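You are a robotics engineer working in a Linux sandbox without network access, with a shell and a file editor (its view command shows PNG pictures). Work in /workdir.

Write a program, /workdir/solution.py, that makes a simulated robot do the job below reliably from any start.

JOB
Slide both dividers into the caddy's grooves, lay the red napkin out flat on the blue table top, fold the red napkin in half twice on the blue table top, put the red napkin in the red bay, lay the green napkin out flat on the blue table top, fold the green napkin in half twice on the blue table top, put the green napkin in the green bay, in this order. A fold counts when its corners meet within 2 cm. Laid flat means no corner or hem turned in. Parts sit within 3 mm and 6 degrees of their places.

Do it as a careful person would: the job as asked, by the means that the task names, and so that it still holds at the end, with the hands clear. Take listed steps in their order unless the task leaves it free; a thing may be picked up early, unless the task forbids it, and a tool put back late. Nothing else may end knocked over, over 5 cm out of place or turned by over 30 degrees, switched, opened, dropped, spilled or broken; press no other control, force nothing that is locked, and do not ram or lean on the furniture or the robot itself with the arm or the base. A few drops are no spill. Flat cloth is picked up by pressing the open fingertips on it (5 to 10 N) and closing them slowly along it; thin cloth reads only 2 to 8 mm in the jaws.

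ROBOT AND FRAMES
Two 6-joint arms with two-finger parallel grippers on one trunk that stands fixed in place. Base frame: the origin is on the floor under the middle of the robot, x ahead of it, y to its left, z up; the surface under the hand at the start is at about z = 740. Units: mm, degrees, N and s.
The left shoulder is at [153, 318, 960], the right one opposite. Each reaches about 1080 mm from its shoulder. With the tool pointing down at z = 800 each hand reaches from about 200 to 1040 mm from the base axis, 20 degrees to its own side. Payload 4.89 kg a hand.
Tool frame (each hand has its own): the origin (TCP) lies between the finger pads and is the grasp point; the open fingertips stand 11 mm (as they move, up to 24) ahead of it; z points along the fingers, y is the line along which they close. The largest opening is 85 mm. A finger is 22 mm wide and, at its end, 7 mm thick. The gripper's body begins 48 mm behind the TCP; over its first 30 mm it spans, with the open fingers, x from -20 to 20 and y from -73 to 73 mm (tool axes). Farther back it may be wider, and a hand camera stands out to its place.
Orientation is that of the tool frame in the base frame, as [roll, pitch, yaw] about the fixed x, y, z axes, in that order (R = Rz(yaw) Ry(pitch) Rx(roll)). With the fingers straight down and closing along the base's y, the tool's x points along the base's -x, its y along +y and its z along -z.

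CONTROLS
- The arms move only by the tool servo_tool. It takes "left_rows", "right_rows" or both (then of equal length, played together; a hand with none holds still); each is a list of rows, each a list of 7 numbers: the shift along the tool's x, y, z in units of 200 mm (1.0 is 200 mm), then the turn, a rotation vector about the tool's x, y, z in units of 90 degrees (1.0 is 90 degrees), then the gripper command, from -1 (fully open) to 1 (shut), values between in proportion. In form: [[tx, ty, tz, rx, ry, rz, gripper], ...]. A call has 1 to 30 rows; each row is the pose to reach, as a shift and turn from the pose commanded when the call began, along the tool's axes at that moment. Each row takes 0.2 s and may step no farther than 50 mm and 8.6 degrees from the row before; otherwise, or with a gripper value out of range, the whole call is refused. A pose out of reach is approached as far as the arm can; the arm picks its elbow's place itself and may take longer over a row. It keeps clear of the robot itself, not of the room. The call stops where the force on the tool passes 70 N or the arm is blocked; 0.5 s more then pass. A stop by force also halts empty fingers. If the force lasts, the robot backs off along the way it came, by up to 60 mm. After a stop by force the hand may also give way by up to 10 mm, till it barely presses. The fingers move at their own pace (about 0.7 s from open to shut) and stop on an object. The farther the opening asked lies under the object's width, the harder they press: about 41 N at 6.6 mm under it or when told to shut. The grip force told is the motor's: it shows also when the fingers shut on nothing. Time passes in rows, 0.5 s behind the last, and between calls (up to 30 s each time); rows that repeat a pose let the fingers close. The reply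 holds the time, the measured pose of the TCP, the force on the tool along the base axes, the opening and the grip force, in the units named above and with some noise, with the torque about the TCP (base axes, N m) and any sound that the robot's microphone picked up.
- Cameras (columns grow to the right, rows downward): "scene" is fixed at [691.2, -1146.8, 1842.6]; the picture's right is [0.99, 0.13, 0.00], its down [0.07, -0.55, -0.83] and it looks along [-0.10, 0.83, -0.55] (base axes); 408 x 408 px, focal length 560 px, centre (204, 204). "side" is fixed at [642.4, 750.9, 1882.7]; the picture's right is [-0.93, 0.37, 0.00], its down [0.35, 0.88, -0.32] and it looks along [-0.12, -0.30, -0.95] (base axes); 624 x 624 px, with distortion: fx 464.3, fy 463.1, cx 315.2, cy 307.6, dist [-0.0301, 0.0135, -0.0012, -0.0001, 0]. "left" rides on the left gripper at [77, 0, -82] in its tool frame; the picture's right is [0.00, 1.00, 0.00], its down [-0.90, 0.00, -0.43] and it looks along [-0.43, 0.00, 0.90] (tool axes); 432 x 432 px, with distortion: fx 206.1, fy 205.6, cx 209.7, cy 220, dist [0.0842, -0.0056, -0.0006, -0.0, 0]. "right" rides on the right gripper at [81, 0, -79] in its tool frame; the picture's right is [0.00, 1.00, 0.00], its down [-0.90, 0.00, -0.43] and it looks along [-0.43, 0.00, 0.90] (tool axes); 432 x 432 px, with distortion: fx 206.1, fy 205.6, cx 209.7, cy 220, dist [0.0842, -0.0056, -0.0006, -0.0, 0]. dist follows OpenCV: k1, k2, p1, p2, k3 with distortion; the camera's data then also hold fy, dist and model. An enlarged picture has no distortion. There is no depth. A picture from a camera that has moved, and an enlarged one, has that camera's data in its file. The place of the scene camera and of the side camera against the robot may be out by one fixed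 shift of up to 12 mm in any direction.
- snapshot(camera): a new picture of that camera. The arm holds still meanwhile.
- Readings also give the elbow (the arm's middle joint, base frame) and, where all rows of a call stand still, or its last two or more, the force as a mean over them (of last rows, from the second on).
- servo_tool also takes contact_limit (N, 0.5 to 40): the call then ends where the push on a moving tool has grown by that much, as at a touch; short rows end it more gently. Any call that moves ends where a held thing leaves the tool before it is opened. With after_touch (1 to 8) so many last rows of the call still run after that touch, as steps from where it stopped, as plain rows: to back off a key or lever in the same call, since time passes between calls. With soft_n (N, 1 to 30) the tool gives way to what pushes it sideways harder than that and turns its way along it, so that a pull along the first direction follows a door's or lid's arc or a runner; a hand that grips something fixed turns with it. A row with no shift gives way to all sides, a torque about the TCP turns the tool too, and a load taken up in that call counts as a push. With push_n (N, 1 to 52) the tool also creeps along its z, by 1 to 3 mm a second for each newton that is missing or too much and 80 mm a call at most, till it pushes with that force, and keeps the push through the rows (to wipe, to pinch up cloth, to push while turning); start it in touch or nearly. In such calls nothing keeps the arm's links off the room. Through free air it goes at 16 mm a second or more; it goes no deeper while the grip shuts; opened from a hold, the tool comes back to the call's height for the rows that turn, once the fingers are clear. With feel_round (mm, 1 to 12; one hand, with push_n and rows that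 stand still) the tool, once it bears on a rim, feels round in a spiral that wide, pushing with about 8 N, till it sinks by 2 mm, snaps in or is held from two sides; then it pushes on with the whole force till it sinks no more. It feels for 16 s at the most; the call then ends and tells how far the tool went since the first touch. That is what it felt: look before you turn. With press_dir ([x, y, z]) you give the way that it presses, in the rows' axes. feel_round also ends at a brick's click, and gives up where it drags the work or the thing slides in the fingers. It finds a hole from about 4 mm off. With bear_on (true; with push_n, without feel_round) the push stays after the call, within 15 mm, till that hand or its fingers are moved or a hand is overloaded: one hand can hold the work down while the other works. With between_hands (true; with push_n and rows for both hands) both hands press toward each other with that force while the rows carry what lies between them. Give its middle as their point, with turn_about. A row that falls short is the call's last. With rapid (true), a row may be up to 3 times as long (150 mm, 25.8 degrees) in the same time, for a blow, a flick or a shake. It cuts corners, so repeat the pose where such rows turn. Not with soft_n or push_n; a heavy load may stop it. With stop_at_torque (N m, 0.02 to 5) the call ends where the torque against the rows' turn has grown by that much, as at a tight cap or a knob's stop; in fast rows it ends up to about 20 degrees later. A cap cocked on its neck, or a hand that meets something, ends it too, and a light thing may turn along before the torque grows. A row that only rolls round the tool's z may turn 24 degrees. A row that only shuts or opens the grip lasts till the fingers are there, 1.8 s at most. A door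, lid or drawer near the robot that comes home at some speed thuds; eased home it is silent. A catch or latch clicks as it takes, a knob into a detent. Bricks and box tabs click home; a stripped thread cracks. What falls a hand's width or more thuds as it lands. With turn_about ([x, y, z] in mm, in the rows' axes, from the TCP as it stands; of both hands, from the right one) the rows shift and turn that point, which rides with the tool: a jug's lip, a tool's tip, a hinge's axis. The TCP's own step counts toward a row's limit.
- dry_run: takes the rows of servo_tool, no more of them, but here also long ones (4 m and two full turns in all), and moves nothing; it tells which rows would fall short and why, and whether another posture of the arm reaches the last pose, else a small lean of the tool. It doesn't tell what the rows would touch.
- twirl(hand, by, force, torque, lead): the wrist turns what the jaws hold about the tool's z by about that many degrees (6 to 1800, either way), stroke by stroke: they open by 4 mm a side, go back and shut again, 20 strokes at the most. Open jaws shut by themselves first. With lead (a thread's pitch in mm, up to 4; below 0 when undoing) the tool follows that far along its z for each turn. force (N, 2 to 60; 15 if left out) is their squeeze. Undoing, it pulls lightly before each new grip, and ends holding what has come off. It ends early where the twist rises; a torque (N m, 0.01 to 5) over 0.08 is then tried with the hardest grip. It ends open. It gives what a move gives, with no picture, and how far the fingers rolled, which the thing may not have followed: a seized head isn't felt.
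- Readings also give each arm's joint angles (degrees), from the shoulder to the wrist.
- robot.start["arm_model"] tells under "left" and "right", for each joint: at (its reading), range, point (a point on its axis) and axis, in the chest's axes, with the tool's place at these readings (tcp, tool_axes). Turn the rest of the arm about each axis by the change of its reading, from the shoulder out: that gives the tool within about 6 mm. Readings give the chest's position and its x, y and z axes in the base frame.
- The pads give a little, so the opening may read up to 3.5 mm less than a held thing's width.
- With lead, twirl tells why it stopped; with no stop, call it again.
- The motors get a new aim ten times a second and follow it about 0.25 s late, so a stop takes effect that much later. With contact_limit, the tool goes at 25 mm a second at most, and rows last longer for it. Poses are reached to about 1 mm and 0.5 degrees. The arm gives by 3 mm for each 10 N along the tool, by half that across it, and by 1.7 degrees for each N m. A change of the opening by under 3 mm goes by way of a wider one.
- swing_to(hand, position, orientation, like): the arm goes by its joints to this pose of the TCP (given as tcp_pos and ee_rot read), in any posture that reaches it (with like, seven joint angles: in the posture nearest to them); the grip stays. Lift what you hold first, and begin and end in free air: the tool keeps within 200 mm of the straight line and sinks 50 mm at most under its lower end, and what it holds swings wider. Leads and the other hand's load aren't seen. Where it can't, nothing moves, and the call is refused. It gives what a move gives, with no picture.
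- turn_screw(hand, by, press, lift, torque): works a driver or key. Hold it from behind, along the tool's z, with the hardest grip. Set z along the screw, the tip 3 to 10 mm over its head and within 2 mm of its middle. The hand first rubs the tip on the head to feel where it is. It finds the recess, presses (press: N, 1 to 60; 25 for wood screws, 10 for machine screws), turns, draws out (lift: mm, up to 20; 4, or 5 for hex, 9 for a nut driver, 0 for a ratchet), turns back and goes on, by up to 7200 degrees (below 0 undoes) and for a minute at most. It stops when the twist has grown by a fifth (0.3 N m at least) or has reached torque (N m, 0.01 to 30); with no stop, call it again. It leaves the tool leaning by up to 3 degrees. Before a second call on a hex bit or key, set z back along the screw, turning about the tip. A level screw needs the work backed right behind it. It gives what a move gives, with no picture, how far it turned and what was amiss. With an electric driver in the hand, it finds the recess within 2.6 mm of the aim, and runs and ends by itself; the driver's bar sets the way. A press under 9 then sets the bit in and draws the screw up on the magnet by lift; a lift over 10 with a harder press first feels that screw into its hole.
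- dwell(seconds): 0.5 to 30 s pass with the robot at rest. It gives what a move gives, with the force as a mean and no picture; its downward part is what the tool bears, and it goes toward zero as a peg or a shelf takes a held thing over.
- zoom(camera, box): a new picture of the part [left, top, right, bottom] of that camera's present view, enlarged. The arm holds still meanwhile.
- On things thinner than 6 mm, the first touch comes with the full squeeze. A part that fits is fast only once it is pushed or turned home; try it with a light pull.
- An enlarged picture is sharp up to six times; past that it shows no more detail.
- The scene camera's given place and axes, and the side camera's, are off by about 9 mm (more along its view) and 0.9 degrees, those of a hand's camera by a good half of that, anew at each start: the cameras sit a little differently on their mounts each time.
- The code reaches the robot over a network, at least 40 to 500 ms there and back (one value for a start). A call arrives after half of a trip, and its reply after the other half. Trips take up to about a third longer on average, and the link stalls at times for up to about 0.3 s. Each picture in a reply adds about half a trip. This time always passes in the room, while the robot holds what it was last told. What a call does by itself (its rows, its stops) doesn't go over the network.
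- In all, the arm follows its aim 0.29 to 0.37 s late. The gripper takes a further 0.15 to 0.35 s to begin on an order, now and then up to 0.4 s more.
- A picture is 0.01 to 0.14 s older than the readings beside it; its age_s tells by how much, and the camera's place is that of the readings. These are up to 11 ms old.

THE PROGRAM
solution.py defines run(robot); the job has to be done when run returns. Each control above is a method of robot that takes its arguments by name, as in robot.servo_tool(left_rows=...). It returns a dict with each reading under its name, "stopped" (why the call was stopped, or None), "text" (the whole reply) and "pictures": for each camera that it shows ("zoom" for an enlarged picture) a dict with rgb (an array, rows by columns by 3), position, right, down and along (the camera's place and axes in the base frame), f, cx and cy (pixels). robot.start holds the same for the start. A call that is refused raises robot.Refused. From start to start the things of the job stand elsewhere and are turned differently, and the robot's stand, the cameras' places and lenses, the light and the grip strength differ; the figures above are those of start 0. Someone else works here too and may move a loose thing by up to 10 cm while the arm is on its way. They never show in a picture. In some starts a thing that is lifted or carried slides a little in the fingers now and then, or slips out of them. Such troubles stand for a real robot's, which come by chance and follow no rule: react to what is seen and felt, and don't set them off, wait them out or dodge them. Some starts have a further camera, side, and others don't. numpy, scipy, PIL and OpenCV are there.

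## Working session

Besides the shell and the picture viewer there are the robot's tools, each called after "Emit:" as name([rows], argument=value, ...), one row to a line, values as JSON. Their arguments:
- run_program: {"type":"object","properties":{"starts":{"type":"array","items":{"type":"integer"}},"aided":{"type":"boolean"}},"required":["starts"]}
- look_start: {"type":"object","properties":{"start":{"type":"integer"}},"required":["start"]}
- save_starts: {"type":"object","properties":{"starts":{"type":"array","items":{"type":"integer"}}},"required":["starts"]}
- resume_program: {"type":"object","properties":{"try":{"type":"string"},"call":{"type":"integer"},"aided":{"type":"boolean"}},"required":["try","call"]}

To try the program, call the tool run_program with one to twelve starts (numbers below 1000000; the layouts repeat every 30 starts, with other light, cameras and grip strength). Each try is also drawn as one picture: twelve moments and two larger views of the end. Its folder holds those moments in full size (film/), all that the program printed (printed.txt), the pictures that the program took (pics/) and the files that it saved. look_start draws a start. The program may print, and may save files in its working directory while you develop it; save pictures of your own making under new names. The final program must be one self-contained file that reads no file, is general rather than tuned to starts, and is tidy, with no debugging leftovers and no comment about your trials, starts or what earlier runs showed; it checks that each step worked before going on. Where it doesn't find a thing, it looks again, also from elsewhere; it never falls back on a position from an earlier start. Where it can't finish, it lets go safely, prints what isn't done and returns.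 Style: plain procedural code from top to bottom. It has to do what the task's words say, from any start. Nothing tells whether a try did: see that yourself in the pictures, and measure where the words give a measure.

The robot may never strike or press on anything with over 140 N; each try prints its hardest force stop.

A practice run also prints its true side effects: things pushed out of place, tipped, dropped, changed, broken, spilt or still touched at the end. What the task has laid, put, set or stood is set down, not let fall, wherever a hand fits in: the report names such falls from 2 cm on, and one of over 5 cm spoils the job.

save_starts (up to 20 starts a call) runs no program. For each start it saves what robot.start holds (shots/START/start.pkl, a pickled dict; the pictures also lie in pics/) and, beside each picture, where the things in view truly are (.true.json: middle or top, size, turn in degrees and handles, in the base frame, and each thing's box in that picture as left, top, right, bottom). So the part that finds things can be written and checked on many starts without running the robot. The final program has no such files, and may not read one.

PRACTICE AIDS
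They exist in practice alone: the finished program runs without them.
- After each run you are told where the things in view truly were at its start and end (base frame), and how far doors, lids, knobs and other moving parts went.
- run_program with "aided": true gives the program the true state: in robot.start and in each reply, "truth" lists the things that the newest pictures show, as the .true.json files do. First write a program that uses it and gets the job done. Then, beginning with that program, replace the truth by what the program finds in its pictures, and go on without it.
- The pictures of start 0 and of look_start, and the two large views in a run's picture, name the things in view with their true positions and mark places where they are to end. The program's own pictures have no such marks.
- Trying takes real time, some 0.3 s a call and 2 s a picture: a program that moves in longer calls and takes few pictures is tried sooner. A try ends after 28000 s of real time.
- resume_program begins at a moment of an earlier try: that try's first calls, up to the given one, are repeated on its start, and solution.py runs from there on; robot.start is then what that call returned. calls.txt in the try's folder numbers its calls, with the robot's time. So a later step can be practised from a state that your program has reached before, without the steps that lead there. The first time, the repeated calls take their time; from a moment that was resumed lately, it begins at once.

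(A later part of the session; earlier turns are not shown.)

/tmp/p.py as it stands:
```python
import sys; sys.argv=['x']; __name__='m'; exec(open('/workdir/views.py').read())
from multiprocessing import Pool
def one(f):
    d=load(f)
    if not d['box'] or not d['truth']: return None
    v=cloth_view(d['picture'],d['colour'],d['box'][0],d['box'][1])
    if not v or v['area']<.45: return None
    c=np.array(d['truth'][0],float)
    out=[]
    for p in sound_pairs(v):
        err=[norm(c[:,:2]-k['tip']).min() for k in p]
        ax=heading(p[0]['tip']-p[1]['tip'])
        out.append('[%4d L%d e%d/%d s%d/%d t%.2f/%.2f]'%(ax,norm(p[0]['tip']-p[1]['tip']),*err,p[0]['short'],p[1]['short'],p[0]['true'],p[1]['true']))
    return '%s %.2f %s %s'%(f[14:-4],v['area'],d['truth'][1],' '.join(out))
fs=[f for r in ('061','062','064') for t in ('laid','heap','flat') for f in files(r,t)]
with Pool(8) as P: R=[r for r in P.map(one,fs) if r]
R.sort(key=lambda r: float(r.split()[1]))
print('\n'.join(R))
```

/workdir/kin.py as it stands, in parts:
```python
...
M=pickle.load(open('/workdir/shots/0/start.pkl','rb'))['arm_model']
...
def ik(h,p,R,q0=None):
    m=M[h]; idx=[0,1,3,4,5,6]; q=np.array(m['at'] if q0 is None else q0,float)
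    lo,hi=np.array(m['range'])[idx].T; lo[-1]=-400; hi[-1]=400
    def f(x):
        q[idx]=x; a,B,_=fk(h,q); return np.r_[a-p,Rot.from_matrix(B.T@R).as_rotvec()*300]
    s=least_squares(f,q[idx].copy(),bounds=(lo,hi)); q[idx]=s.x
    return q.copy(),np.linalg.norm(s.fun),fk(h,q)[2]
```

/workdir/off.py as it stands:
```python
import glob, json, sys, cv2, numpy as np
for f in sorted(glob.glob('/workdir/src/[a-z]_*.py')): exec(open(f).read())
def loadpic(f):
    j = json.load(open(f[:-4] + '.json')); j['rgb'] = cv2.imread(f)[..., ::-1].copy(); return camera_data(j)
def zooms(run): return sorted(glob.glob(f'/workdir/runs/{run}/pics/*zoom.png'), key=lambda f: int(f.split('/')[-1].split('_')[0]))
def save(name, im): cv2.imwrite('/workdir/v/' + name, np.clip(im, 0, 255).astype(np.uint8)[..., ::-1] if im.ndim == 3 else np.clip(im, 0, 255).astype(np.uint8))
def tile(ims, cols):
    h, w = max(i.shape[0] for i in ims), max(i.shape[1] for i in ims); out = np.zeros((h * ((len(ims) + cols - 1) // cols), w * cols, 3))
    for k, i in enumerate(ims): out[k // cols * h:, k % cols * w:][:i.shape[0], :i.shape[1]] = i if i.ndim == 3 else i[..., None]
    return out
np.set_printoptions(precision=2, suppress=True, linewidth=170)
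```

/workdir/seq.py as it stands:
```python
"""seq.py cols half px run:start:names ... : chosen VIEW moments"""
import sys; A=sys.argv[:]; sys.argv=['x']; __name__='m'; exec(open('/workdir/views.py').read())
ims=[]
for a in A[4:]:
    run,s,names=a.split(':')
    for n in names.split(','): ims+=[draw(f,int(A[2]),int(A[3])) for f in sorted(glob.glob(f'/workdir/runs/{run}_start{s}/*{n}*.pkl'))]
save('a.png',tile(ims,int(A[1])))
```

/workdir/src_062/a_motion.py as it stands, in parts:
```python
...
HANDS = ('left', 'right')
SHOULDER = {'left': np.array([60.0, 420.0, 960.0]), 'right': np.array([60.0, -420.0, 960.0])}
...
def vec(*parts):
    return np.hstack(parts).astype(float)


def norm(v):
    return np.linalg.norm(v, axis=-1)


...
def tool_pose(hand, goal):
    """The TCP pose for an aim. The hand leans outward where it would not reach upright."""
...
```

```bash
cd /workdir; sed -i 's/^with Pool(8) as P: R=.*/R=[r for r in map(one,fs) if r]/' /tmp/p.py; time python /tmp/p.py
```

```text
061_start86/30_heap 0.46 0.45 
061_start95/22_heap 0.46 0.45 
064_start108/08_heap 0.46 0.41 
062_start104/07_heap 0.47 0.46 
062_start99/14_heap 0.49 0.49 
062_start104/17_heap 0.49 0.47 
061_start91/41_heap 0.50 0.48 
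061_start92/09_heap 0.50 0.5 
061_start94/19_heap 0.50 0.49 
064_start115/07_heap 0.50 0.49 
061_start91/45_heap 0.51 0.5 
064_start110/09_heap 0.51 0.5 
064_start115/05_heap 0.51 0.5 
061_start95/25_heap 0.52 0.52 
061_start91/37_heap 0.53 0.5 
062_start98/14_heap 0.53 0.52 
062_start101/11_heap 0.53 0.52 
062_start106/07_heap 0.53 0.53 
064_start115/06_heap 0.53 0.52 
061_start92/17_heap 0.54 0.5 
062_start103/17_heap 0.55 0.52 
062_start98/07_heap 0.57 0.56 
062_start105/07_heap 0.58 0.57 
061_start84/24_heap 0.60 0.59 
062_start104/12_heap 0.61 0.59 [-163 L293 e1/8 s0/4 t0.60/0.56]
064_start117/05_heap 0.61 0.57 
061_start84/39_heap 0.62 0.61 
061_start86/38_heap 0.62 0.6 
061_start92/06_heap 0.62 0.61 
061_start94/14_heap 0.63 0.6 
061_start91/08_heap 0.66 0.64 
062_start97/12_heap 0.67 0.63 [ -80 L306 e39/1 s32/0 t0.73/0.72]
061_start86/35_heap 0.68 0.65 
061_start90/21_heap 0.68 0.66 [  47 L298 e1/1 s0/0 t0.80/0.47]
061_start85/25_heap 0.69 0.66 [ -62 L304 e5/1 s0/0 t0.75/0.77]
061_start93/38_laid 0.70 0.69 
061_start91/34_laid 0.71 0.7 [-150 L306 e37/0 s22/0 t0.72/0.60]
064_start113/10_laid 0.72 0.68 [-175 L303 e2/18 s0/12 t0.79/0.61]
061_start88/21_laid 0.73 0.71 
064_start114/09_laid 0.74 0.7 [-176 L308 e31/29 s4/2 t0.75/0.77]
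064_start108/06_laid 0.75 0.71 [  -7 L289 e4/0 s1/0 t0.76/0.78]
064_start111/05_laid 0.76 0.73 [ -82 L305 e4/0 s0/0 t0.78/0.75]
064_start118/10_laid 0.76 0.71 [-167 L304 e2/32 s0/27 t0.81/0.75]
061_start90/34_laid 0.77 0.74 [ -71 L301 e14/2 s9/0 t0.78/0.70] [-177 L299 e2/35 s0/26 t0.70/0.49]
061_start86/33_laid 0.78 0.75 [ -75 L294 e11/0 s7/0 t0.74/0.68] [ 176 L303 e0/23 s0/16 t0.68/0.61]
064_start109/07_laid 0.78 0.75 
064_start113/06_laid 0.79 0.76 [  -7 L318 e56/58 s9/29 t0.68/0.59] [  87 L268 e0/56 s0/9 t0.77/0.68]
064_start108/07_laid 0.81 0.77 [  -2 L292 e5/1 s0/0 t0.80/0.76]
064_start114/08_laid 0.81 0.77 
064_start108/05_laid 0.82 0.78 [  -1 L305 e3/0 s0/0 t0.79/0.78]
064_start119/05_laid 0.82 0.79 [ -72 L306 e3/1 s0/0 t0.79/0.77]
062_start100/13_laid 0.83 0.78 [ -85 L295 e17/0 s15/0 t0.70/0.75]
064_start114/07_laid 0.84 0.8 [ -90 L275 e0/28 s0/0 t0.81/0.75]
061_start84/36_flat 0.85 0.81 [ -83 L299 e4/0 s0/0 t0.75/0.73] [ 178 L297 e0/1 s0/0 t0.73/0.74]
064_start109/06_laid 0.85 0.82 [ -80 L265 e30/1 s0/0 t0.70/0.73] [-172 L295 e1/0 s0/0 t0.73/0.70]
064_start109/08_laid 0.85 0.81 [-173 L294 e0/1 s0/0 t0.74/0.71]
064_start118/05_laid 0.85 0.82 [ -79 L302 e3/3 s0/0 t0.80/0.78] [ 177 L296 e3/1 s0/0 t0.78/0.53]
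061_start84/21_laid 0.86 0.84 [ -79 L304 e2/1 s0/0 t0.76/0.74] [-178 L303 e1/0 s0/0 t0.74/0.73]
061_start91/32_laid 0.86 0.83 [ -87 L306 e37/1 s22/0 t0.72/0.70] [ 171 L304 e1/1 s0/0 t0.70/0.64]
064_start113/05_laid 0.86 0.81 [   9 L283 e36/0 s15/0 t0.79/0.79]
061_start93/27_flat 0.87 0.96 [ -88 L286 e4/2 s1/0 t0.75/0.75] [  89 L300 e34/35 s0/0 t0.75/0.77] [-176 L265 e2/34 s0/0 t0.75/0.75]
064_start119/09_laid 0.87 0.84 [ -83 L300 e12/4 s7/0 t0.76/0.77] [ 174 L295 e4/3 s0/0 t0.77/0.71]
061_start87/16_laid 0.88 0.84 [ -79 L304 e1/2 s0/0 t0.76/0.74] [-177 L302 e2/1 s0/0 t0.74/0.70]
061_start94/30_laid 0.88 0.85 [ -80 L303 e3/0 s0/0 t0.75/0.70] [  91 L265 e1/22 s0/1 t0.58/0.67] [-179 L302 e0/1 s0/0 t0.70/0.58]
061_start94/11_flat 0.88 0.84 [ -81 L294 e5/0 s0/0 t0.65/0.72] [  79 L302 e2/0 s0/0 t0.71/0.74] [-176 L305 e0/2 s0/0 t0.72/0.71]
064_start119/10_laid 0.88 0.84 [  84 L265 e3/18 s0/1 t0.73/0.70] [ 176 L293 e2/3 s0/0 t0.63/0.73]
061_start94/23_laid 0.89 0.84 [-101 L301 e1/0 s0/0 t0.72/0.71] [  -9 L304 e3/1 s0/0 t0.71/0.72]
062_start97/10_laid 0.89 0.85 [ -86 L269 e29/4 s0/0 t0.76/0.76] [   2 L290 e26/29 s15/0 t0.52/0.76] [  89 L270 e2/26 s0/15 t0.70/0.52] [-177 L306 e4/2 s0/0 t0.76/0.70]
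064_start109/05_laid 0.89 0.85 [-174 L300 e1/0 s0/0 t0.74/0.71]
062_start96/08_laid 0.90 0.87 [ -84 L304 e1/1 s0/0 t0.74/0.75] [ 179 L290 e1/13 s0/11 t0.75/0.66]
064_start112/12_laid 0.90 0.87 [  -3 L297 e29/12 s0/1 t0.76/0.67] [  86 L270 e5/29 s6/0 t0.76/0.76] [ 177 L300 e1/5 s0/6 t0.68/0.76]
061_start90/19_laid 0.91 0.87 [ -74 L304 e2/2 s0/0 t0.80/0.76] [-170 L307 e2/4 s0/0 t0.76/0.79]
064_start112/05_laid 0.91 0.89 [ -77 L305 e4/1 s0/0 t0.77/0.75] [-174 L300 e1/1 s0/0 t0.75/0.74]
064_start112/10_laid 0.91 0.87 [  -3 L304 e22/22 s2/1 t0.76/0.73] [  88 L271 e1/22 s0/2 t0.76/0.76] [-178 L299 e20/1 s7/0 t0.64/0.76]
064_start112/11_laid 0.91 0.88 [ -96 L271 e26/6 s2/0 t0.70/0.74] [  -7 L297 e31/26 s3/2 t0.72/0.70] [  82 L274 e21/31 s13/3 t0.74/0.72] [ 173 L301 e6/21 s0/13 t0.74/0.74]
064_start109/11_laid 0.92 0.88 [ -81 L304 e0/0 s0/0 t0.75/0.73] [-176 L300 e0/0 s0/0 t0.73/0.74]
064_start118/09_laid 0.92 0.88 [ -82 L305 e1/0 s0/0 t0.79/0.80] [  84 L276 e7/20 s0/3 t0.78/0.61] [-178 L305 e0/7 s0/0 t0.80/0.78]
061_start94/22_laid 0.93 0.88 [ -85 L297 e2/0 s0/0 t0.73/0.71] [   3 L294 e4/2 s0/0 t0.63/0.73] [ 104 L304 e41/4 s0/0 t0.65/0.63]
062_start97/11_laid 0.93 0.87 [  87 L275 e2/18 s0/10 t0.70/0.67] [ 177 L304 e1/2 s0/0 t0.74/0.70]
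064_start112/09_laid 0.93 0.89 [ -98 L274 e28/3 s1/0 t0.75/0.76] [  -8 L299 e12/28 s0/1 t0.74/0.75] [  81 L276 e0/12 s0/0 t0.74/0.74] [ 171 L298 e3/0 s0/0 t0.76/0.74]
061_start88/19_laid 0.94 0.89 [ -84 L302 e2/0 s0/0 t0.76/0.71] [-179 L305 e0/2 s0/0 t0.71/0.71]
064_start110/05_laid 0.94 0.9 [ -80 L291 e6/1 s0/0 t0.75/0.77] [-176 L309 e1/22 s0/13 t0.77/0.78]
064_start119/11_laid 0.95 0.91 [ -83 L304 e16/1 s10/0 t0.76/0.78] [-175 L306 e1/22 s0/19 t0.78/0.77]
062_start107/12_laid 0.96 0.91 [ -81 L304 e29/2 s16/0 t0.80/0.76] [  10 L282 e14/29 s2/16 t0.72/0.80]
061_start92/04_laid 0.97 0.94 [ -91 L300 e1/0 s0/0 t0.75/0.73] [ 175 L288 e0/9 s0/0 t0.73/0.73]
061_start93/36_laid 0.97 0.94 [ -85 L304 e17/0 s11/0 t0.76/0.74] [   1 L279 e9/17 s0/11 t0.67/0.76] [  90 L300 e11/9 s13/0 t0.74/0.67] [-179 L298 e0/11 s0/13 t0.74/0.74]
062_start100/14_laid 0.97 0.92 [ -90 L285 e3/11 s0/12 t0.77/0.66] [  -3 L302 e15/3 s0/0 t0.77/0.77] [  91 L286 e21/15 s10/0 t0.72/0.77] [ 175 L289 e11/21 s12/10 t0.66/0.72]
064_start114/06_laid 0.97 0.93 [ -91 L300 e2/0 s0/0 t0.81/0.81] [   5 L303 e5/2 s0/0 t0.62/0.81] [  89 L271 e8/5 s5/0 t0.75/0.62] [ 179 L298 e0/8 s0/5 t0.81/0.75]
061_start91/04_laid 0.98 0.94 [ -88 L303 e0/1 s0/0 t0.73/0.71] [   2 L280 e14/0 s5/0 t0.63/0.73] [  87 L282 e3/14 s0/5 t0.70/0.63] [ 178 L305 e1/3 s0/0 t0.71/0.70]
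062_start107/29_flat 0.98 0.93 [ -80 L297 e5/1 s0/0 t0.80/0.77] [   9 L270 e15/5 s0/0 t0.73/0.80] [  93 L276 e38/15 s21/0 t0.77/0.73] [-174 L304 e1/38 s0/21 t0.77/0.77]
064_start112/08_laid 0.98 0.94 [ -99 L277 e6/6 s0/0 t0.72/0.55] [ -10 L298 e3/6 s0/0 t0.77/0.72] [  80 L303 e1/3 s0/0 t0.75/0.77] [ 173 L298 e6/1 s0/0 t0.55/0.75]
064_start114/05_laid 0.98 0.94 [ -93 L299 e1/0 s0/0 t0.75/0.81] [   2 L306 e4/1 s0/0 t0.66/0.75] [  87 L277 e4/4 s0/0 t0.78/0.66] [ 178 L300 e0/4 s0/0 t0.81/0.78]
064_start117/08_laid 0.98 0.93 [ -93 L301 e33/2 s20/0 t0.76/0.76] [ 175 L301 e2/3 s0/0 t0.76/0.75]
061_start91/22_flat 0.99 0.98 [ -87 L301 e0/1 s0/0 t0.74/0.71] [   3 L285 e8/0 s0/0 t0.72/0.74] [  90 L296 e7/8 s0/0 t0.72/0.72] [-177 L295 e1/7 s0/0 t0.71/0.72]
064_start112/07_laid 0.99 0.94 [ -89 L304 e5/2 s0/0 t0.76/0.75] [ 177 L298 e2/0 s0/0 t0.75/0.74]
064_start113/07_laid 0.99 0.95 [ -92 L299 e3/1 s0/0 t0.80/0.78] [ 176 L305 e1/18 s0/9 t0.78/0.78]
061_start87/19_laid 1.00 0.96 [ -89 L301 e1/1 s0/0 t0.76/0.75] [   0 L291 e18/1 s0/0 t0.56/0.76] [  88 L297 e1/18 s0/0 t0.75/0.56] [ 178 L301 e1/1 s0/0 t0.75/0.75]
061_start89/24_laid 1.00 0.96 [ -84 L298 e1/0 s0/0 t0.75/0.74] [   4 L310 e16/1 s11/0 t0.78/0.75] [  97 L298 e19/16 s18/11 t0.62/0.78] [-175 L298 e0/19 s0/18 t0.74/0.62]
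061_start92/25_laid 1.00 0.97 [ -96 L302 e1/11 s0/7 t0.75/0.73] [  -5 L300 e39/1 s17/0 t0.75/0.75] [  86 L296 e0/39 s0/17 t0.68/0.75] [ 173 L287 e11/0 s7/0 t0.73/0.68]
061_start87/24_flat 1.00 0.96 [ -89 L299 e1/2 s0/0 t0.76/0.75] [   0 L291 e18/1 s0/0 t0.55/0.76] [  88 L296 e1/18 s0/0 t0.75/0.55] [ 178 L301 e2/1 s0/0 t0.75/0.75]
061_start89/35_flat 1.00 0.96 [ -83 L296 e0/1 s0/0 t0.75/0.74] [   6 L299 e2/0 s0/0 t0.75/0.75] [  97 L289 e21/2 s14/0 t0.53/0.75] [-175 L291 e1/21 s0/14 t0.74/0.53]
061_start84/27_laid 1.01 0.97 [ -84 L297 e0/0 s0/0 t0.75/0.74] [   6 L310 e14/0 s13/0 t0.73/0.75] [  98 L284 e3/14 s3/13 t0.76/0.73] [-176 L294 e0/3 s0/3 t0.74/0.76]
061_start89/04_laid 1.01 0.95 [ -86 L296 e0/0 s0/0 t0.75/0.75] [   2 L298 e0/0 s0/0 t0.74/0.75]
061_start91/11_laid 1.01 0.96 [ -86 L306 e2/2 s0/0 t0.74/0.72] [   5 L300 e1/2 s0/0 t0.68/0.74] [  92 L289 e19/1 s18/0 t0.54/0.68] [-177 L302 e2/19 s0/18 t0.72/0.54]
061_start93/18_laid 1.01 0.97 [ -86 L292 e0/3 s0/0 t0.73/0.74] [   3 L297 e12/0 s5/0 t0.71/0.73] [  92 L304 e2/12 s0/5 t0.75/0.71] [-174 L301 e3/2 s0/0 t0.74/0.75]
061_start94/33_laid 1.01 0.98 [ -93 L298 e0/0 s0/0 t0.74/0.72] [  -3 L305 e2/0 s0/0 t0.67/0.74] [  87 L299 e8/2 s9/0 t0.70/0.67] [ 176 L299 e0/8 s0/9 t0.72/0.70]
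061_start89/09_flat 1.01 0.95 [ -86 L296 e0/0 s0/0 t0.75/0.74] [   2 L297 e0/0 s0/0 t0.74/0.75]
061_start94/40_flat 1.01 0.98 [ -93 L298 e0/0 s0/0 t0.74/0.70] [  -3 L304 e2/0 s0/0 t0.68/0.74] [  88 L304 e3/2 s0/0 t0.71/0.68] [ 177 L296 e0/3 s0/0 t0.70/0.71]
062_start96/09_laid 1.01 0.96 [ -96 L301 e2/13 s0/3 t0.73/0.61] [  -4 L300 e2/2 s0/0 t0.66/0.73] [  86 L302 e5/2 s0/0 t0.73/0.66] [ 176 L282 e13/5 s3/0 t0.61/0.73]
062_start107/30_laid 1.01 0.97 [ -89 L306 e20/0 s21/0 t0.79/0.74] [   1 L305 e3/20 s0/21 t0.79/0.79] [  91 L300 e43/3 s23/0 t0.77/0.79] [-179 L302 e0/43 s0/23 t0.74/0.77]
062_start96/14_flat 1.01 0.96 [ -96 L301 e2/12 s0/3 t0.73/0.61] [  -4 L300 e1/2 s0/0 t0.67/0.73] [  87 L301 e5/1 s0/0 t0.73/0.67] [ 176 L282 e12/5 s3/0 t0.61/0.73]
061_start86/04_laid 1.02 0.97 [ -87 L300 e33/1 s20/0 t0.74/0.73] [   1 L304 e20/33 s11/20 t0.65/0.74] [  92 L299 e1/20 s0/11 t0.70/0.65] [-178 L305 e1/1 s0/0 t0.73/0.70]
061_start87/04_laid 1.02 0.97 [ -89 L297 e2/0 s0/0 t0.76/0.73] [   1 L300 e1/2 s0/0 t0.72/0.76] [  89 L293 e3/1 s0/0 t0.73/0.72] [-179 L305 e0/3 s0/0 t0.73/0.73]
061_start88/04_laid 1.02 0.97 [ -89 L297 e0/1 s0/0 t0.77/0.76] [   0 L302 e10/0 s7/0 t0.72/0.77] [  90 L298 e2/10 s0/7 t0.76/0.72] [-179 L304 e1/2 s0/0 t0.76/0.76]
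061_start88/26_laid 1.02 0.97 [ -92 L299 e4/15 s0/9 t0.79/0.74] [   0 L303 e2/4 s0/0 t0.77/0.79] [  90 L304 e1/2 s0/0 t0.73/0.77] [-179 L291 e15/1 s9/0 t0.74/0.73]
061_start87/09_flat 1.02 0.97 [ -89 L297 e3/1 s0/0 t0.75/0.74] [   0 L299 e0/3 s0/0 t0.72/0.75] [  89 L294 e3/0 s0/0 t0.73/0.72] [-179 L305 e1/3 s0/0 t0.74/0.73]
061_start88/09_flat 1.02 0.97 [ -89 L297 e0/1 s0/0 t0.77/0.76] [   0 L302 e11/0 s8/0 t0.72/0.77] [  90 L298 e1/11 s0/8 t0.76/0.72] [-179 L304 e1/1 s0/0 t0.76/0.76]
061_start88/31_flat 1.02 0.97 [ -92 L301 e5/16 s0/10 t0.78/0.70] [   0 L303 e1/5 s0/0 t0.75/0.78] [  89 L304 e1/1 s0/0 t0.70/0.75] [-179 L291 e16/1 s10/0 t0.70/0.70]
064_start119/06_laid 1.02 0.98 [ -95 L305 e21/0 s19/0 t0.75/0.74] [  -3 L305 e3/21 s0/19 t0.79/0.75] [  85 L289 e2/3 s0/0 t0.75/0.79] [ 173 L300 e0/2 s0/0 t0.74/0.75]
061_start84/04_laid 1.03 0.99 [ -91 L301 e6/0 s0/0 t0.73/0.69] [  -2 L304 e0/6 s0/0 t0.74/0.73] [  88 L305 e2/0 s0/0 t0.65/0.74] [ 178 L305 e0/2 s0/0 t0.69/0.65]
061_start85/04_laid 1.03 0.98 [ -88 L296 e21/0 s11/0 t0.79/0.78] [   0 L303 e1/21 s0/11 t0.78/0.79] [  90 L304 e5/1 s0/0 t0.76/0.78] [-178 L304 e0/5 s0/0 t0.78/0.76]
061_start94/04_laid 1.03 0.98 [ -87 L299 e22/0 s10/0 t0.74/0.71] [   2 L297 e0/22 s0/10 t0.73/0.74] [  91 L302 e2/0 s0/0 t0.69/0.73] [-177 L304 e0/2 s0/0 t0.71/0.69]
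061_start95/04_laid 1.03 0.97 [ -91 L297 e3/0 s0/0 t0.77/0.76] [  -1 L299 e13/3 s12/0 t0.67/0.77] [  87 L299 e5/13 s0/12 t0.76/0.67] [ 178 L308 e0/5 s0/0 t0.76/0.76]
061_start86/19_flat 1.03 0.99 [ -86 L300 e0/0 s0/0 t0.75/0.73] [   2 L302 e3/0 s0/0 t0.75/0.75] [  93 L298 e1/3 s0/0 t0.71/0.75] [-178 L305 e0/1 s0/0 t0.73/0.71]
061_start95/09_flat 1.03 0.97 [ -91 L296 e2/1 s0/0 t0.78/0.76] [  -1 L300 e14/2 s13/0 t0.66/0.78] [  87 L298 e5/14 s0/13 t0.77/0.66] [ 178 L308 e1/5 s0/0 t0.76/0.77]
064_start110/06_laid 1.03 0.98 [ -94 L302 e29/1 s18/0 t0.76/0.76] [  -4 L300 e0/29 s0/18 t0.81/0.76] [  85 L301 e3/0 s3/0 t0.78/0.81] [ 175 L303 e1/3 s0/3 t0.76/0.78]
064_start111/06_laid 1.03 0.98 [ -90 L303 e9/0 s0/0 t0.74/0.69] [  -1 L292 e1/9 s0/0 t0.78/0.74] [  88 L301 e1/1 s0/0 t0.75/0.78] [ 178 L298 e0/1 s0/0 t0.69/0.75]
064_start118/06_laid 1.03 0.99 [ -96 L302 e4/1 s0/0 t0.79/0.76] [  -3 L309 e9/4 s0/0 t0.81/0.79] [  87 L300 e2/9 s0/0 t0.80/0.81] [ 176 L291 e1/2 s0/0 t0.76/0.80]
061_start85/27_laid 1.04 1.0 [ -90 L299 e3/0 s3/0 t0.79/0.78] [   0 L303 e2/3 s0/3 t0.79/0.79] [  89 L309 e8/2 s0/0 t0.79/0.79] [-178 L306 e0/8 s0/0 t0.78/0.79]
061_start90/04_laid 1.04 0.98 [ -89 L296 e2/1 s0/0 t0.78/0.76] [  -1 L303 e6/2 s5/0 t0.78/0.78] [  89 L304 e2/6 s0/5 t0.77/0.78] [-179 L307 e1/2 s0/0 t0.76/0.77]
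061_start84/11_flat 1.04 0.99 [ -92 L307 e6/0 s0/0 t0.75/0.74] [  -1 L308 e0/6 s0/0 t0.77/0.75] [  87 L302 e2/0 s0/0 t0.74/0.77] [ 177 L305 e0/2 s0/0 t0.74/0.74]
061_start85/13_flat 1.04 0.98 [ -89 L302 e4/0 s0/0 t0.79/0.78] [   0 L304 e2/4 s0/0 t0.79/0.79] [  90 L302 e5/2 s0/0 t0.76/0.79] [-179 L304 e0/5 s0/0 t0.78/0.76]
061_start85/32_flat 1.04 1.0 [ -90 L300 e4/1 s3/0 t0.79/0.78] [   0 L303 e1/4 s0/3 t0.79/0.79] [  89 L309 e8/1 s0/0 t0.79/0.79] [-178 L306 e1/8 s0/0 t0.78/0.79]
061_start90/09_flat 1.04 0.98 [ -89 L296 e3/1 s0/0 t0.78/0.76] [  -1 L304 e6/3 s5/0 t0.78/0.78] [  90 L303 e1/6 s0/5 t0.77/0.78] [-179 L306 e1/1 s0/0 t0.76/0.77]
064_start112/06_laid 1.04 1.0 [ -90 L307 e6/2 s0/0 t0.76/0.74] [   0 L303 e0/6 s0/0 t0.78/0.76] [  89 L299 e1/0 s0/0 t0.71/0.78] [ 177 L302 e2/1 s0/0 t0.74/0.71]
real	0m19.310s
user	0m32.757s
sys	0m1.661s
```

```bash
cd /workdir; cat kin.py; cat src/d_table.py src/b_camera.py; grep -h "meet the ot" runs/06*/log.txt | head -5; grep -n "def park" -A14 src/*.py
```

```text
import numpy as np, pickle
from scipy.spatial.transform import Rotation as Rot
from scipy.optimize import least_squares
M=pickle.load(open('/workdir/shots/0/start.pkl','rb'))['arm_model']
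def fk(h,q):
    m=M[h]; R=np.eye(3); t=np.zeros(3); pts=[]
    for i in range(7):
        p=np.array(m['point'][i]); pts.append(R@p+t+[0,0,960])
        Q=Rot.from_rotvec(np.array(m['axis'][i])*np.radians(q[i]-m['at'][i])).as_matrix()
        t=t+R@(p-Q@p); R=R@Q
    return R@m['tcp']+t+[0,0,960], R@np.array(m['tool_axes']).T, np.array(pts)
def ik(h,p,R,q0=None):
    m=M[h]; idx=[0,1,3,4,5,6]; q=np.array(m['at'] if q0 is None else q0,float)
    lo,hi=np.array(m['range'])[idx].T; lo[-1]=-400; hi[-1]=400
    def f(x):
        q[idx]=x; a,B,_=fk(h,q); return np.r_[a-p,Rot.from_matrix(B.T@R).as_rotvec()*300]
    s=least_squares(f,q[idx].copy(),bounds=(lo,hi)); q[idx]=s.x
    return q.copy(),np.linalg.norm(s.fun),fk(h,q)[2]
# ---------------------------------------------------------------- the table

AREA = vec(250, -250), vec(1000, 950)  # what is searched in front of the robot


def warmth(view):
    """About 0 on the blue table, 0.2 on white cloth and 0.4 on wood, whatever the camera's colour cast."""
    red, green, blue = np.moveaxis(cv2.GaussianBlur(view['rgb'], (0, 0), 0.6) + 3, -1, 0)
    warm = (red - blue) / (red + blue) + 0.15 * np.clip((red - 240) / 15, 0, 1)
    lit = view['seen'] & (green > 0.4 * np.median(green[view['seen'] | ~view['seen'].any()])) & (green < 1.35 * blue)
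    if not lit.any():
        return warm
    bluest = np.percentile(warm[lit], 10)
    return warm - np.median(warm[lit & (warm < bluest + 0.08)])


def on_table(places, margin=0):
    return ((places > world['table'][0] + margin) & (places < world['table'][1] - margin)).all(-1)


def park(hand):
    side = 1 if hand == 'left' else -1
    go(hand, to(z=max(aim[hand][2], world['z'] + 130), lean=(0, 0)))
    go(hand, to((440, 130 + 480 * side), world['z'] + 320, 0, (0, 0)))


def survey(attempt=0):
    """A top view of the whole table with the left camera. Notes its edges and the caddy, and returns it, or None."""
    if aim['right'][1] > -300:
        park('right')
    place = vec(520, 350) + [(0, 0), (-30, -110), (-30, 110)][attempt % 3]
    go('left', to(z=max(aim['left'][2], world['z'] + 260)), to(place, world['z'] + 480, 0, (0, 0), 85))
    picture = photo('left')
    view = top_view(picture, *AREA, world['z'], 3.0)
    view['picture'] = picture
    view['bare'] = largest(ndimage.binary_opening((warmth(view) < 0.09) & view['seen'], iterations=2))
    if view['bare'].sum() * view['step'] ** 2 < 100000:
        return None
    world['table'] = np.percentile(view['places'][view['bare']], [0.1, 99.9], axis=0)
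    caddy = spot_caddy(view)
    if 'caddy' not in world and caddy is not None:
        world['caddy'] = caddy
    return view


def find_bearings():
    """Measure the table, the caddy and both hand cameras."""
    world['z'] = 740.0
    for attempt in range(3):
        world.pop('caddy', None)
        if survey(attempt) is not None and 'caddy' in world and calibrate('left'):
            park('left')
            done = calibrate('right')
            park('right')
            if done and check_caddy():
                world['empty caddy'] = caddy_view()
                return True
    return False


# ---------------------------------------------------------------- cameras

def project(picture, points):
    local = (np.asarray(points, float) - picture['position']) @ picture['axes']
    return local[..., :2] / np.maximum(local[..., 2:], 1e-3) * picture['f'] + picture['centre']


def corrected(picture, error):
    """The picture with its camera shifted and turned by the error of the mount."""
    return dict(picture, position=picture['position'] + picture['axes'] @ error[:3],
                axes=picture['axes'] @ Rotation.from_rotvec(error[3:], degrees=True).as_matrix())


def camera_data(shot):
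    return dict(rgb=np.ascontiguousarray(shot['rgb']), position=vec(shot['position']), f=shot['f'],
                axes=np.array([shot['right'], shot['down'], shot['along']], float).T, centre=vec(shot['cx'], shot['cy']) - 0.5)


def note_camera(hand, shot):
    """Keep the hand camera's data in the tool's frame."""
    place, axes = measured_pose(hand)
    camera = camera_data(shot)
    world['camera', hand] = dict(camera, position=axes.T @ (camera['position'] - place), axes=axes.T @ camera['axes'])
    world['error', hand] = np.zeros(6)


def photo(hand, points=None):
    """An enlarged picture of the hand camera that takes in these points, or else its whole view."""
    camera = world['camera', hand]
    width = len(camera['rgb'])
    box = [0, 0, width, width]
    place, axes = measured_pose(hand)
    if points is not None:
        pixels = np.clip(project(camera, (np.asarray(points) - place) @ axes), 0, width)
        half = np.clip(np.ptp(pixels, axis=0).max() / 2 + 4, 30, width / 2)
        middle = np.clip((pixels.min(0) + pixels.max(0)) / 2, half, width - half)
        box = [int(v) for v in vec(middle - half, middle + half)]
    shot = world['robot'].zoom(camera=hand, box=box)['pictures']['zoom']
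    picture = corrected(camera_data(shot), world['error', hand])
    picture['fingers'] = project(picture, place + axes @ vec(15, 0, TIP - tip_rise(aim[hand][6])))[1]
    return picture


def square(centre, size, z):
    return [vec(vec(centre) + size / 2 * vec(i, j), z) for i in (-1, 1) for j in (-1, 1)]


def on_plane(picture, pixels, z):
    """Where the rays through these pixels meet the level plane at height z."""
    flat = (np.asarray(pixels, float) - picture['centre']) / picture['f']
    rays = flat @ picture['axes'][:, :2].T + picture['axes'][:, 2]
    return picture['position'][:2] + rays[..., :2] * (z - picture['position'][2]) / rays[..., 2:]


def top_view(picture, low, high, z, step=1.0):
    """The picture redrawn from straight above on the plane at height z; rows run along x."""
    x, y = np.meshgrid(np.arange(low[0], high[0], step), np.arange(low[1], high[1], step), indexing='ij')
    pixels = project(picture, np.stack([x, y, np.full(x.shape, z)], -1)).astype(np.float32)
    rgb = cv2.remap(picture['rgb'].astype(np.float32), pixels[..., 0], pixels[..., 1], cv2.INTER_LINEAR,
                    borderMode=cv2.BORDER_REPLICATE)
    seen = ((pixels >= 0) & (pixels <= len(picture['rgb']) - 1)).all(-1)
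    return dict(rgb=rgb, seen=seen, origin=vec(low), step=step, places=np.stack([x, y], -1), pixels=pixels)


def sample(view, layer, points):
    index = (np.asarray(points) - view['origin']) / view['step']
    return ndimage.map_coordinates(layer, [index[..., 0], index[..., 1]], order=1, mode='nearest')


def largest(mask):
    labels, count = ndimage.label(mask)
    return labels == 1 + np.argmax(np.bincount(labels.ravel(), minlength=2)[1:]) if count else mask


def outline(mask):
    """The outer border of a mask as (column, row) pairs."""
    borders = cv2.findContours(mask.astype(np.uint8), cv2.RETR_EXTERNAL, cv2.CHAIN_APPROX_NONE)[0]
    return max(borders, key=len)[:, 0].astype(float)


   STOP 555.4 out of reach | left hand out of reach, approached as far as the arm can: row 14 (row 14: the arm would meet the other arm; short by 8.0 mm and 5.0 degrees)
   STOP 559.6 out of reach | right hand out of reach, approached as far as the arm can: row 4 (row 4: the arm would meet the other arm; short by 38.0 mm and 0.0 degrees)
   STOP 560.8 out of reach | right hand out of reach, approached as far as the arm can: row 1 (row 1: the arm would meet the other arm; short by 40.0 mm and 0.0 degrees)
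   STOP 702.0 out of reach | left hand out of reach, approached as far as the arm can: row 15 (row 15: the arm would meet the other arm; short by 23.0 mm and 0.0 degrees)
   STOP 706.5 out of reach | right hand out of reach, approached as far as the arm can: row 5 (row 5: the arm would meet the other arm; short by 37.0 mm and 0.0 degrees)
src/d_table.py:21:def park(hand):
src/d_table.py-22-    side = 1 if hand == 'left' else -1
src/d_table.py-23-    go(hand, to(z=max(aim[hand][2], world['z'] + 130), lean=(0, 0)))
src/d_table.py-24-    go(hand, to((440, 130 + 480 * side), world['z'] + 320, 0, (0, 0)))
src/d_table.py-25-
src/d_table.py-26-
src/d_table.py-27-def survey(attempt=0):
src/d_table.py-28-    """A top view of the whole table with the left camera. Notes its edges and the caddy, and returns it, or None."""
src/d_table.py-29-    if aim['right'][1] > -300:
src/d_table.py-30-        park('right')
src/d_table.py-31-    place = vec(520, 350) + [(0, 0), (-30, -110), (-30, 110)][attempt % 3]
src/d_table.py-32-    go('left', to(z=max(aim['left'][2], world['z'] + 260)), to(place, world['z'] + 480, 0, (0, 0), 85))
src/d_table.py-33-    picture = photo('left')
src/d_table.py-34-    view = top_view(picture, *AREA, world['z'], 3.0)
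src/d_table.py-35-    view['picture'] = picture
```

```bash
cd /workdir; python seq.py 5 200 380 061:84:27_,30_,32_,33_,35_,36_ 061:93:18_,21_,23_,25_,26_,27_ 061:94:04_,06_,08_,09_,10_,11_ 061:91:15_,22_; grep -v "^   " runs/061_start94/log.txt | sed -n '/04_laid/,/11_flat/p' | cut -c1-220
```

```text
333 [994] VIEW 04_laid 1.03 [([394.0, 504.0], -40, 0.92), ([704.0, 216.0], 135, 0.88), ([698.0, 518.0], -132, 0.86)]
333 [994] box (array([552.3, 360.2]), 2.3751442432403564, array([304.7, 303.9])) 1.0
333 [994] note r0
337 [1000] VIEW 05_corner 0.25 [([394.0, 505.0], -41, 0.92), ([570.0, 514.0], -133, 0.88), ([403.0, 332.0], 47, 0.79)]
337 [1000] corner {'tip': array([396.4, 506.1]), 'inward': -43.23696302170735, 'short': 0.7986884448400259, 'skew': 0.052246944121661976}
341 [1008] VIEW 06_corner 0.23 [([400.0, 378.0], -45, 0.84), ([580.0, 210.0], 137, 0.83)]
341 [1008] corner {'tip': array([407.6, 205.7]), 'inward': 47.33322185419934, 'short': 21.76185069639981, 'skew': 0.03275899109867248}
343 [1012] VIEW 07_side 0.23 [([400.0, 378.0], -45, 0.84), ([580.0, 210.0], 137, 0.83)]
343 [1012] note h1.2
356 [1062] note I
361 [1080] VIEW 08_corner 0.33 [([413.0, 155.0], 54, 0.83), ([580.0, 180.0], 130, 0.78), ([375.0, 378.0], -42, 0.7)]
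361 [1080] corner {'tip': array([406. , 157.4]), 'inward': 49.15718065119789, 'short': 6.473955897069854, 'skew': 0.11712821009874634}
366 [1087] VIEW 09_corner 0.16 [([617.0, 172.0], 119, 0.86), ([534.0, 189.0], 39, 0.8)]
366 [1087] corner None
375 [1103] VIEW 10_corner 0.11 [([672.0, 466.0], -140, 0.87), ([661.0, 344.0], 109, 0.62)]
375 [1103] corner {'tip': array([671.4, 466.7]), 'inward': -138.20021965954564, 'short': 1.8718622630566437, 'skew': 0.014180497440933833}
381 [1113] VIEW 11_flat 0.88 [([368.0, 448.0], -35, 0.94), ([673.0, 468.0], -138, 0.89), ([617.0, 171.0], 120, 0.88), ([409.0, 157.0], 49, 0.77)]
```

View /workdir/v/a.png

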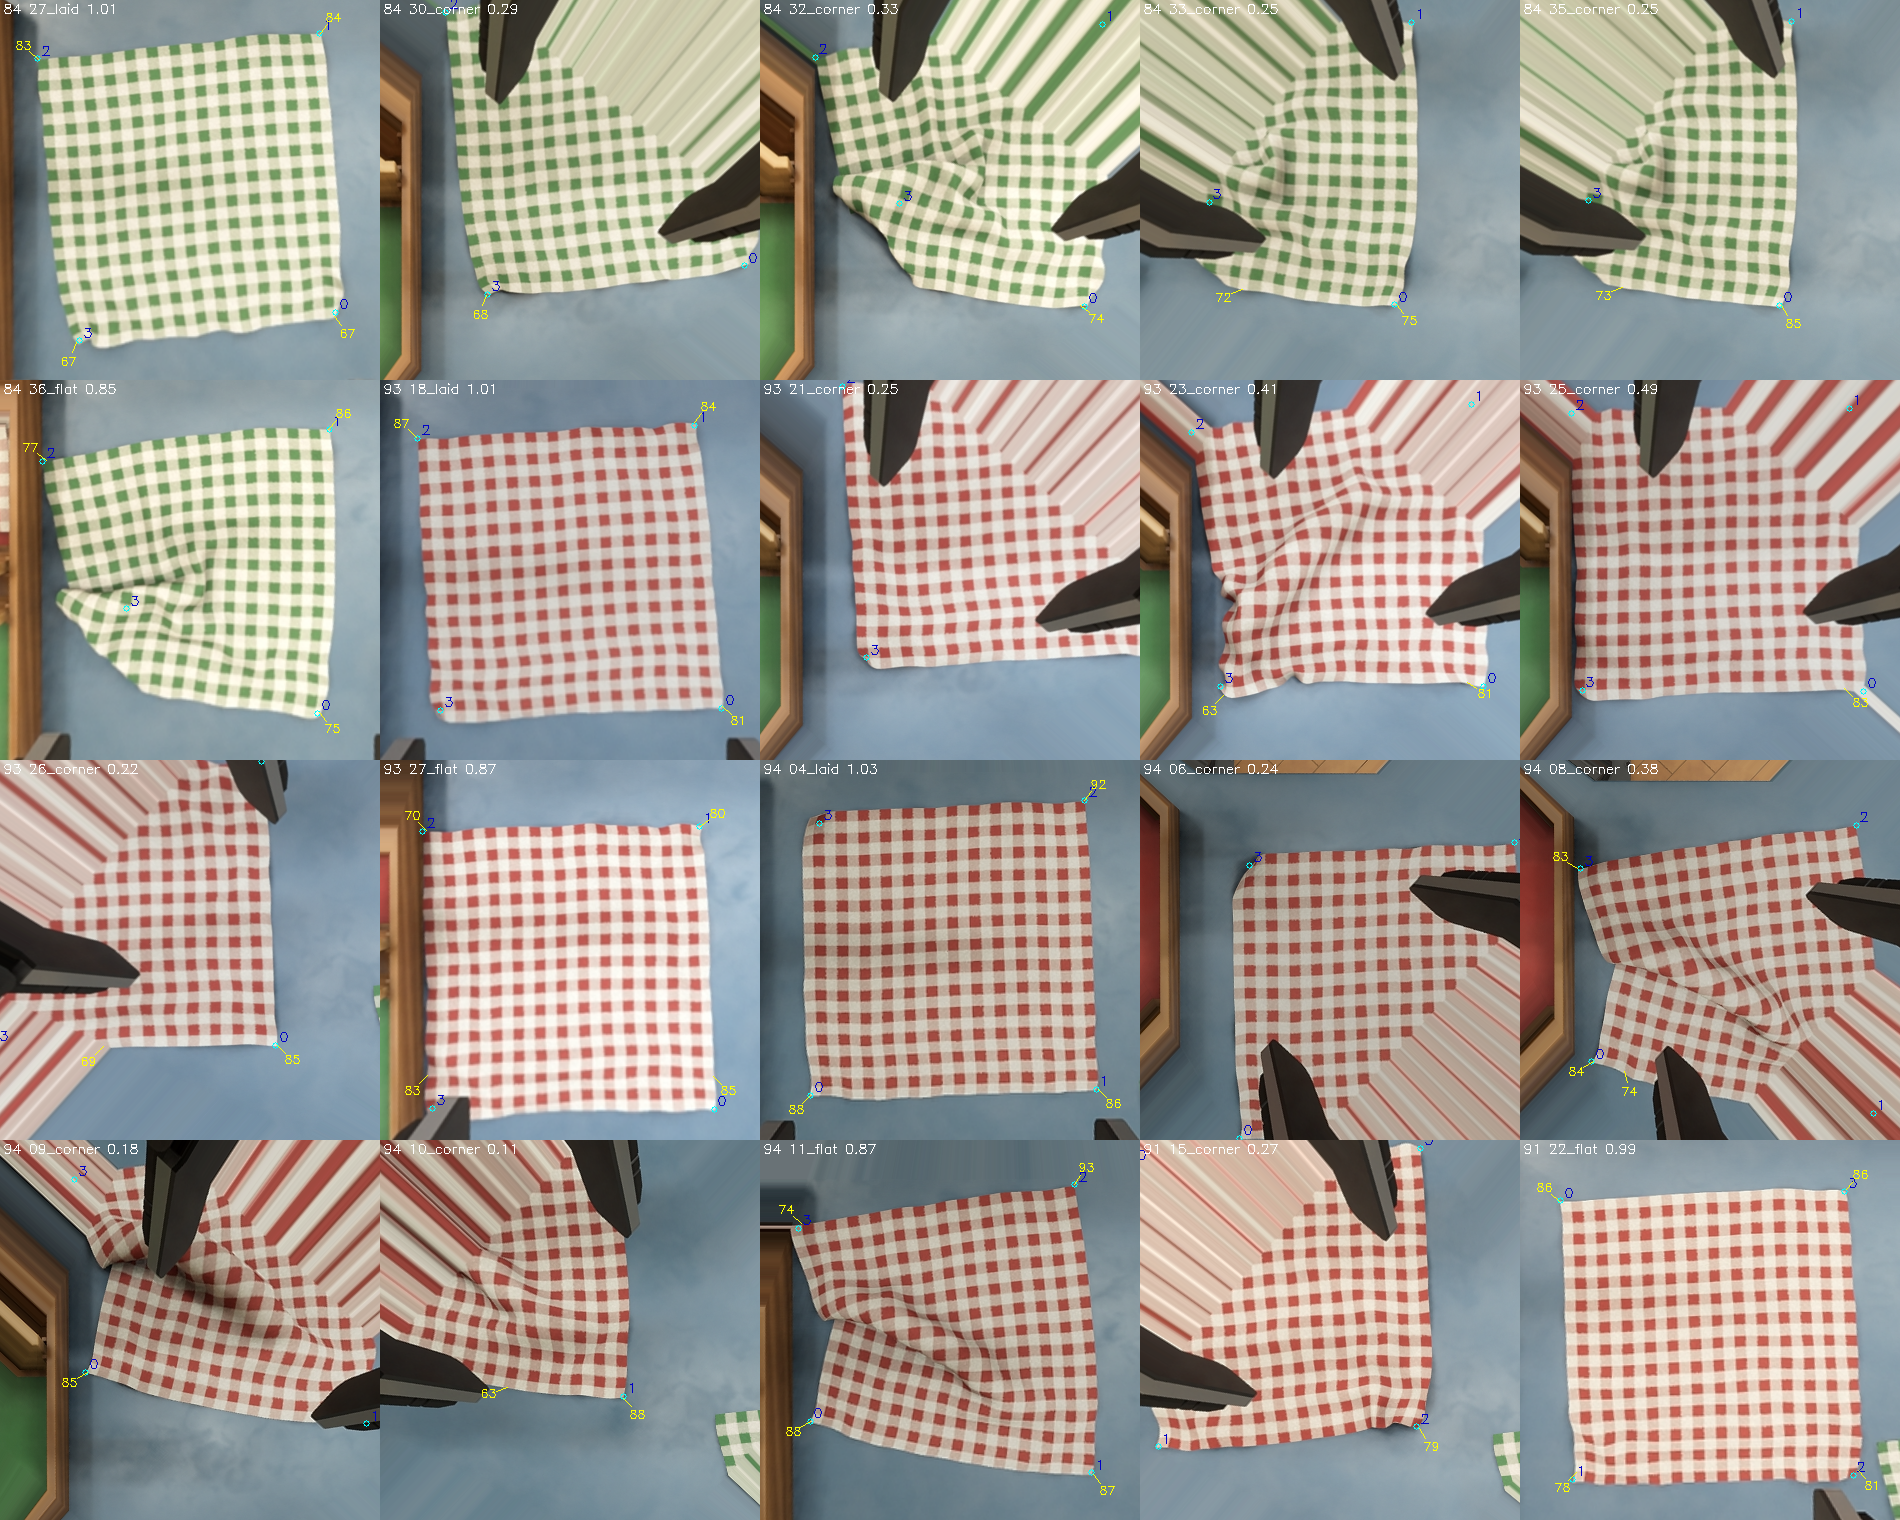

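```bash
cd /workdir; cat > /tmp/k.py <<'EOF'
exec(open('/workdir/off.py').read())
import kin
Q={h:np.array(kin.M[h]['at'],float) for h in HANDS}
def skel(h,g):
    P,A=tool_pose(h,vec(g)); q0=Q[h].copy()
    out=P[:2]-SHOULDER[h][:2]
    q,e,pts=kin.ik(h,P,A,q0); Q[h]=q
    pts=np.vstack([pts,P]); return np.vstack([np.linspace(a,b,12) for a,b in zip(pts,pts[1:])]),e,q,np.degrees(np.arccos(-A[2,2]))
def clear(l,r):
    a,ea,qa,la=skel('left',l); b,eb,qb,lb=skel('right',r)
    d=norm(a[:,None]-b); i,j=np.unravel_index(d.argmin(),d.shape)
    return 'd%d (%d,%d) err %.0f/%.0f w %d/%d lean %d/%d'%(d.min(),i//12,j//12,ea,eb,qa[6],qb[6],la,lb)
if __name__=='__main__':
  for name,l,r in (('near',(500,466,740,-135),(500,264,740,135)),('far',(700,466,740,-45),(700,264,740,45)),
    ('right side as near',(490,264,740,-45),(692,264,740,45)),('right side as far',(692,264,740,-135),(490,264,740,-45)),
    ('left side as near',(692,466,740,-45),(490,466,740,45)),('left side as near b',(735,466,740,-45),(533,466,740,45)),('left side as near c',(692,500,740,-45),(490,500,740,45))):
    print(name,clear(l+(0,0,40),r+(0,0,40)), '| up', clear(vec(l,0,0,40)+vec(0,0,200,0,0,0,0),vec(r,0,0,40)+vec(0,0,200,0,0,0,0)))
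  print(kin.M['left']['range'])
EOF
python /tmp/k.py
```

```text
near d193 (5,5) err 0/0 w -158/-87 lean 0/0 | up d193 (5,5) err 0/0 w -158/-87 lean 0/0
far d203 (6,6) err 550/0 w -158/-6 lean 0/4 | up d205 (6,6) err 0/0 w -61/-6 lean 0/11
right side as near d162 (5,5) err 0/0 w -42/-6 lean 0/3 | up d150 (5,5) err 0/0 w -42/-6 lean 0/9
right side as far d141 (4,5) err 0/0 w -133/93 lean 0/0 | up d141 (4,5) err 0/0 w -133/93 lean 0/0
left side as near d162 (4,5) err 0/0 w -61/10 lean 0/15 | up d174 (4,5) err 0/0 w -61/11 lean 0/21
left side as near b d174 (4,5) err 0/0 w -60/8 lean 0/20 | up d186 (4,5) err 0/0 w -60/9 lean 0/26
left side as near c d178 (4,5) err 0/0 w -64/12 lean 0/23 | up d189 (4,5) err 0/0 w -64/12 lean 0/28
[[-170.0, 170.0], [-95.0, 112.0], [0.0, 0.0], [2.0, 164.0], [-66.0, 273.0], [-170.0, 170.0], [-175.0, 175.0]]
```

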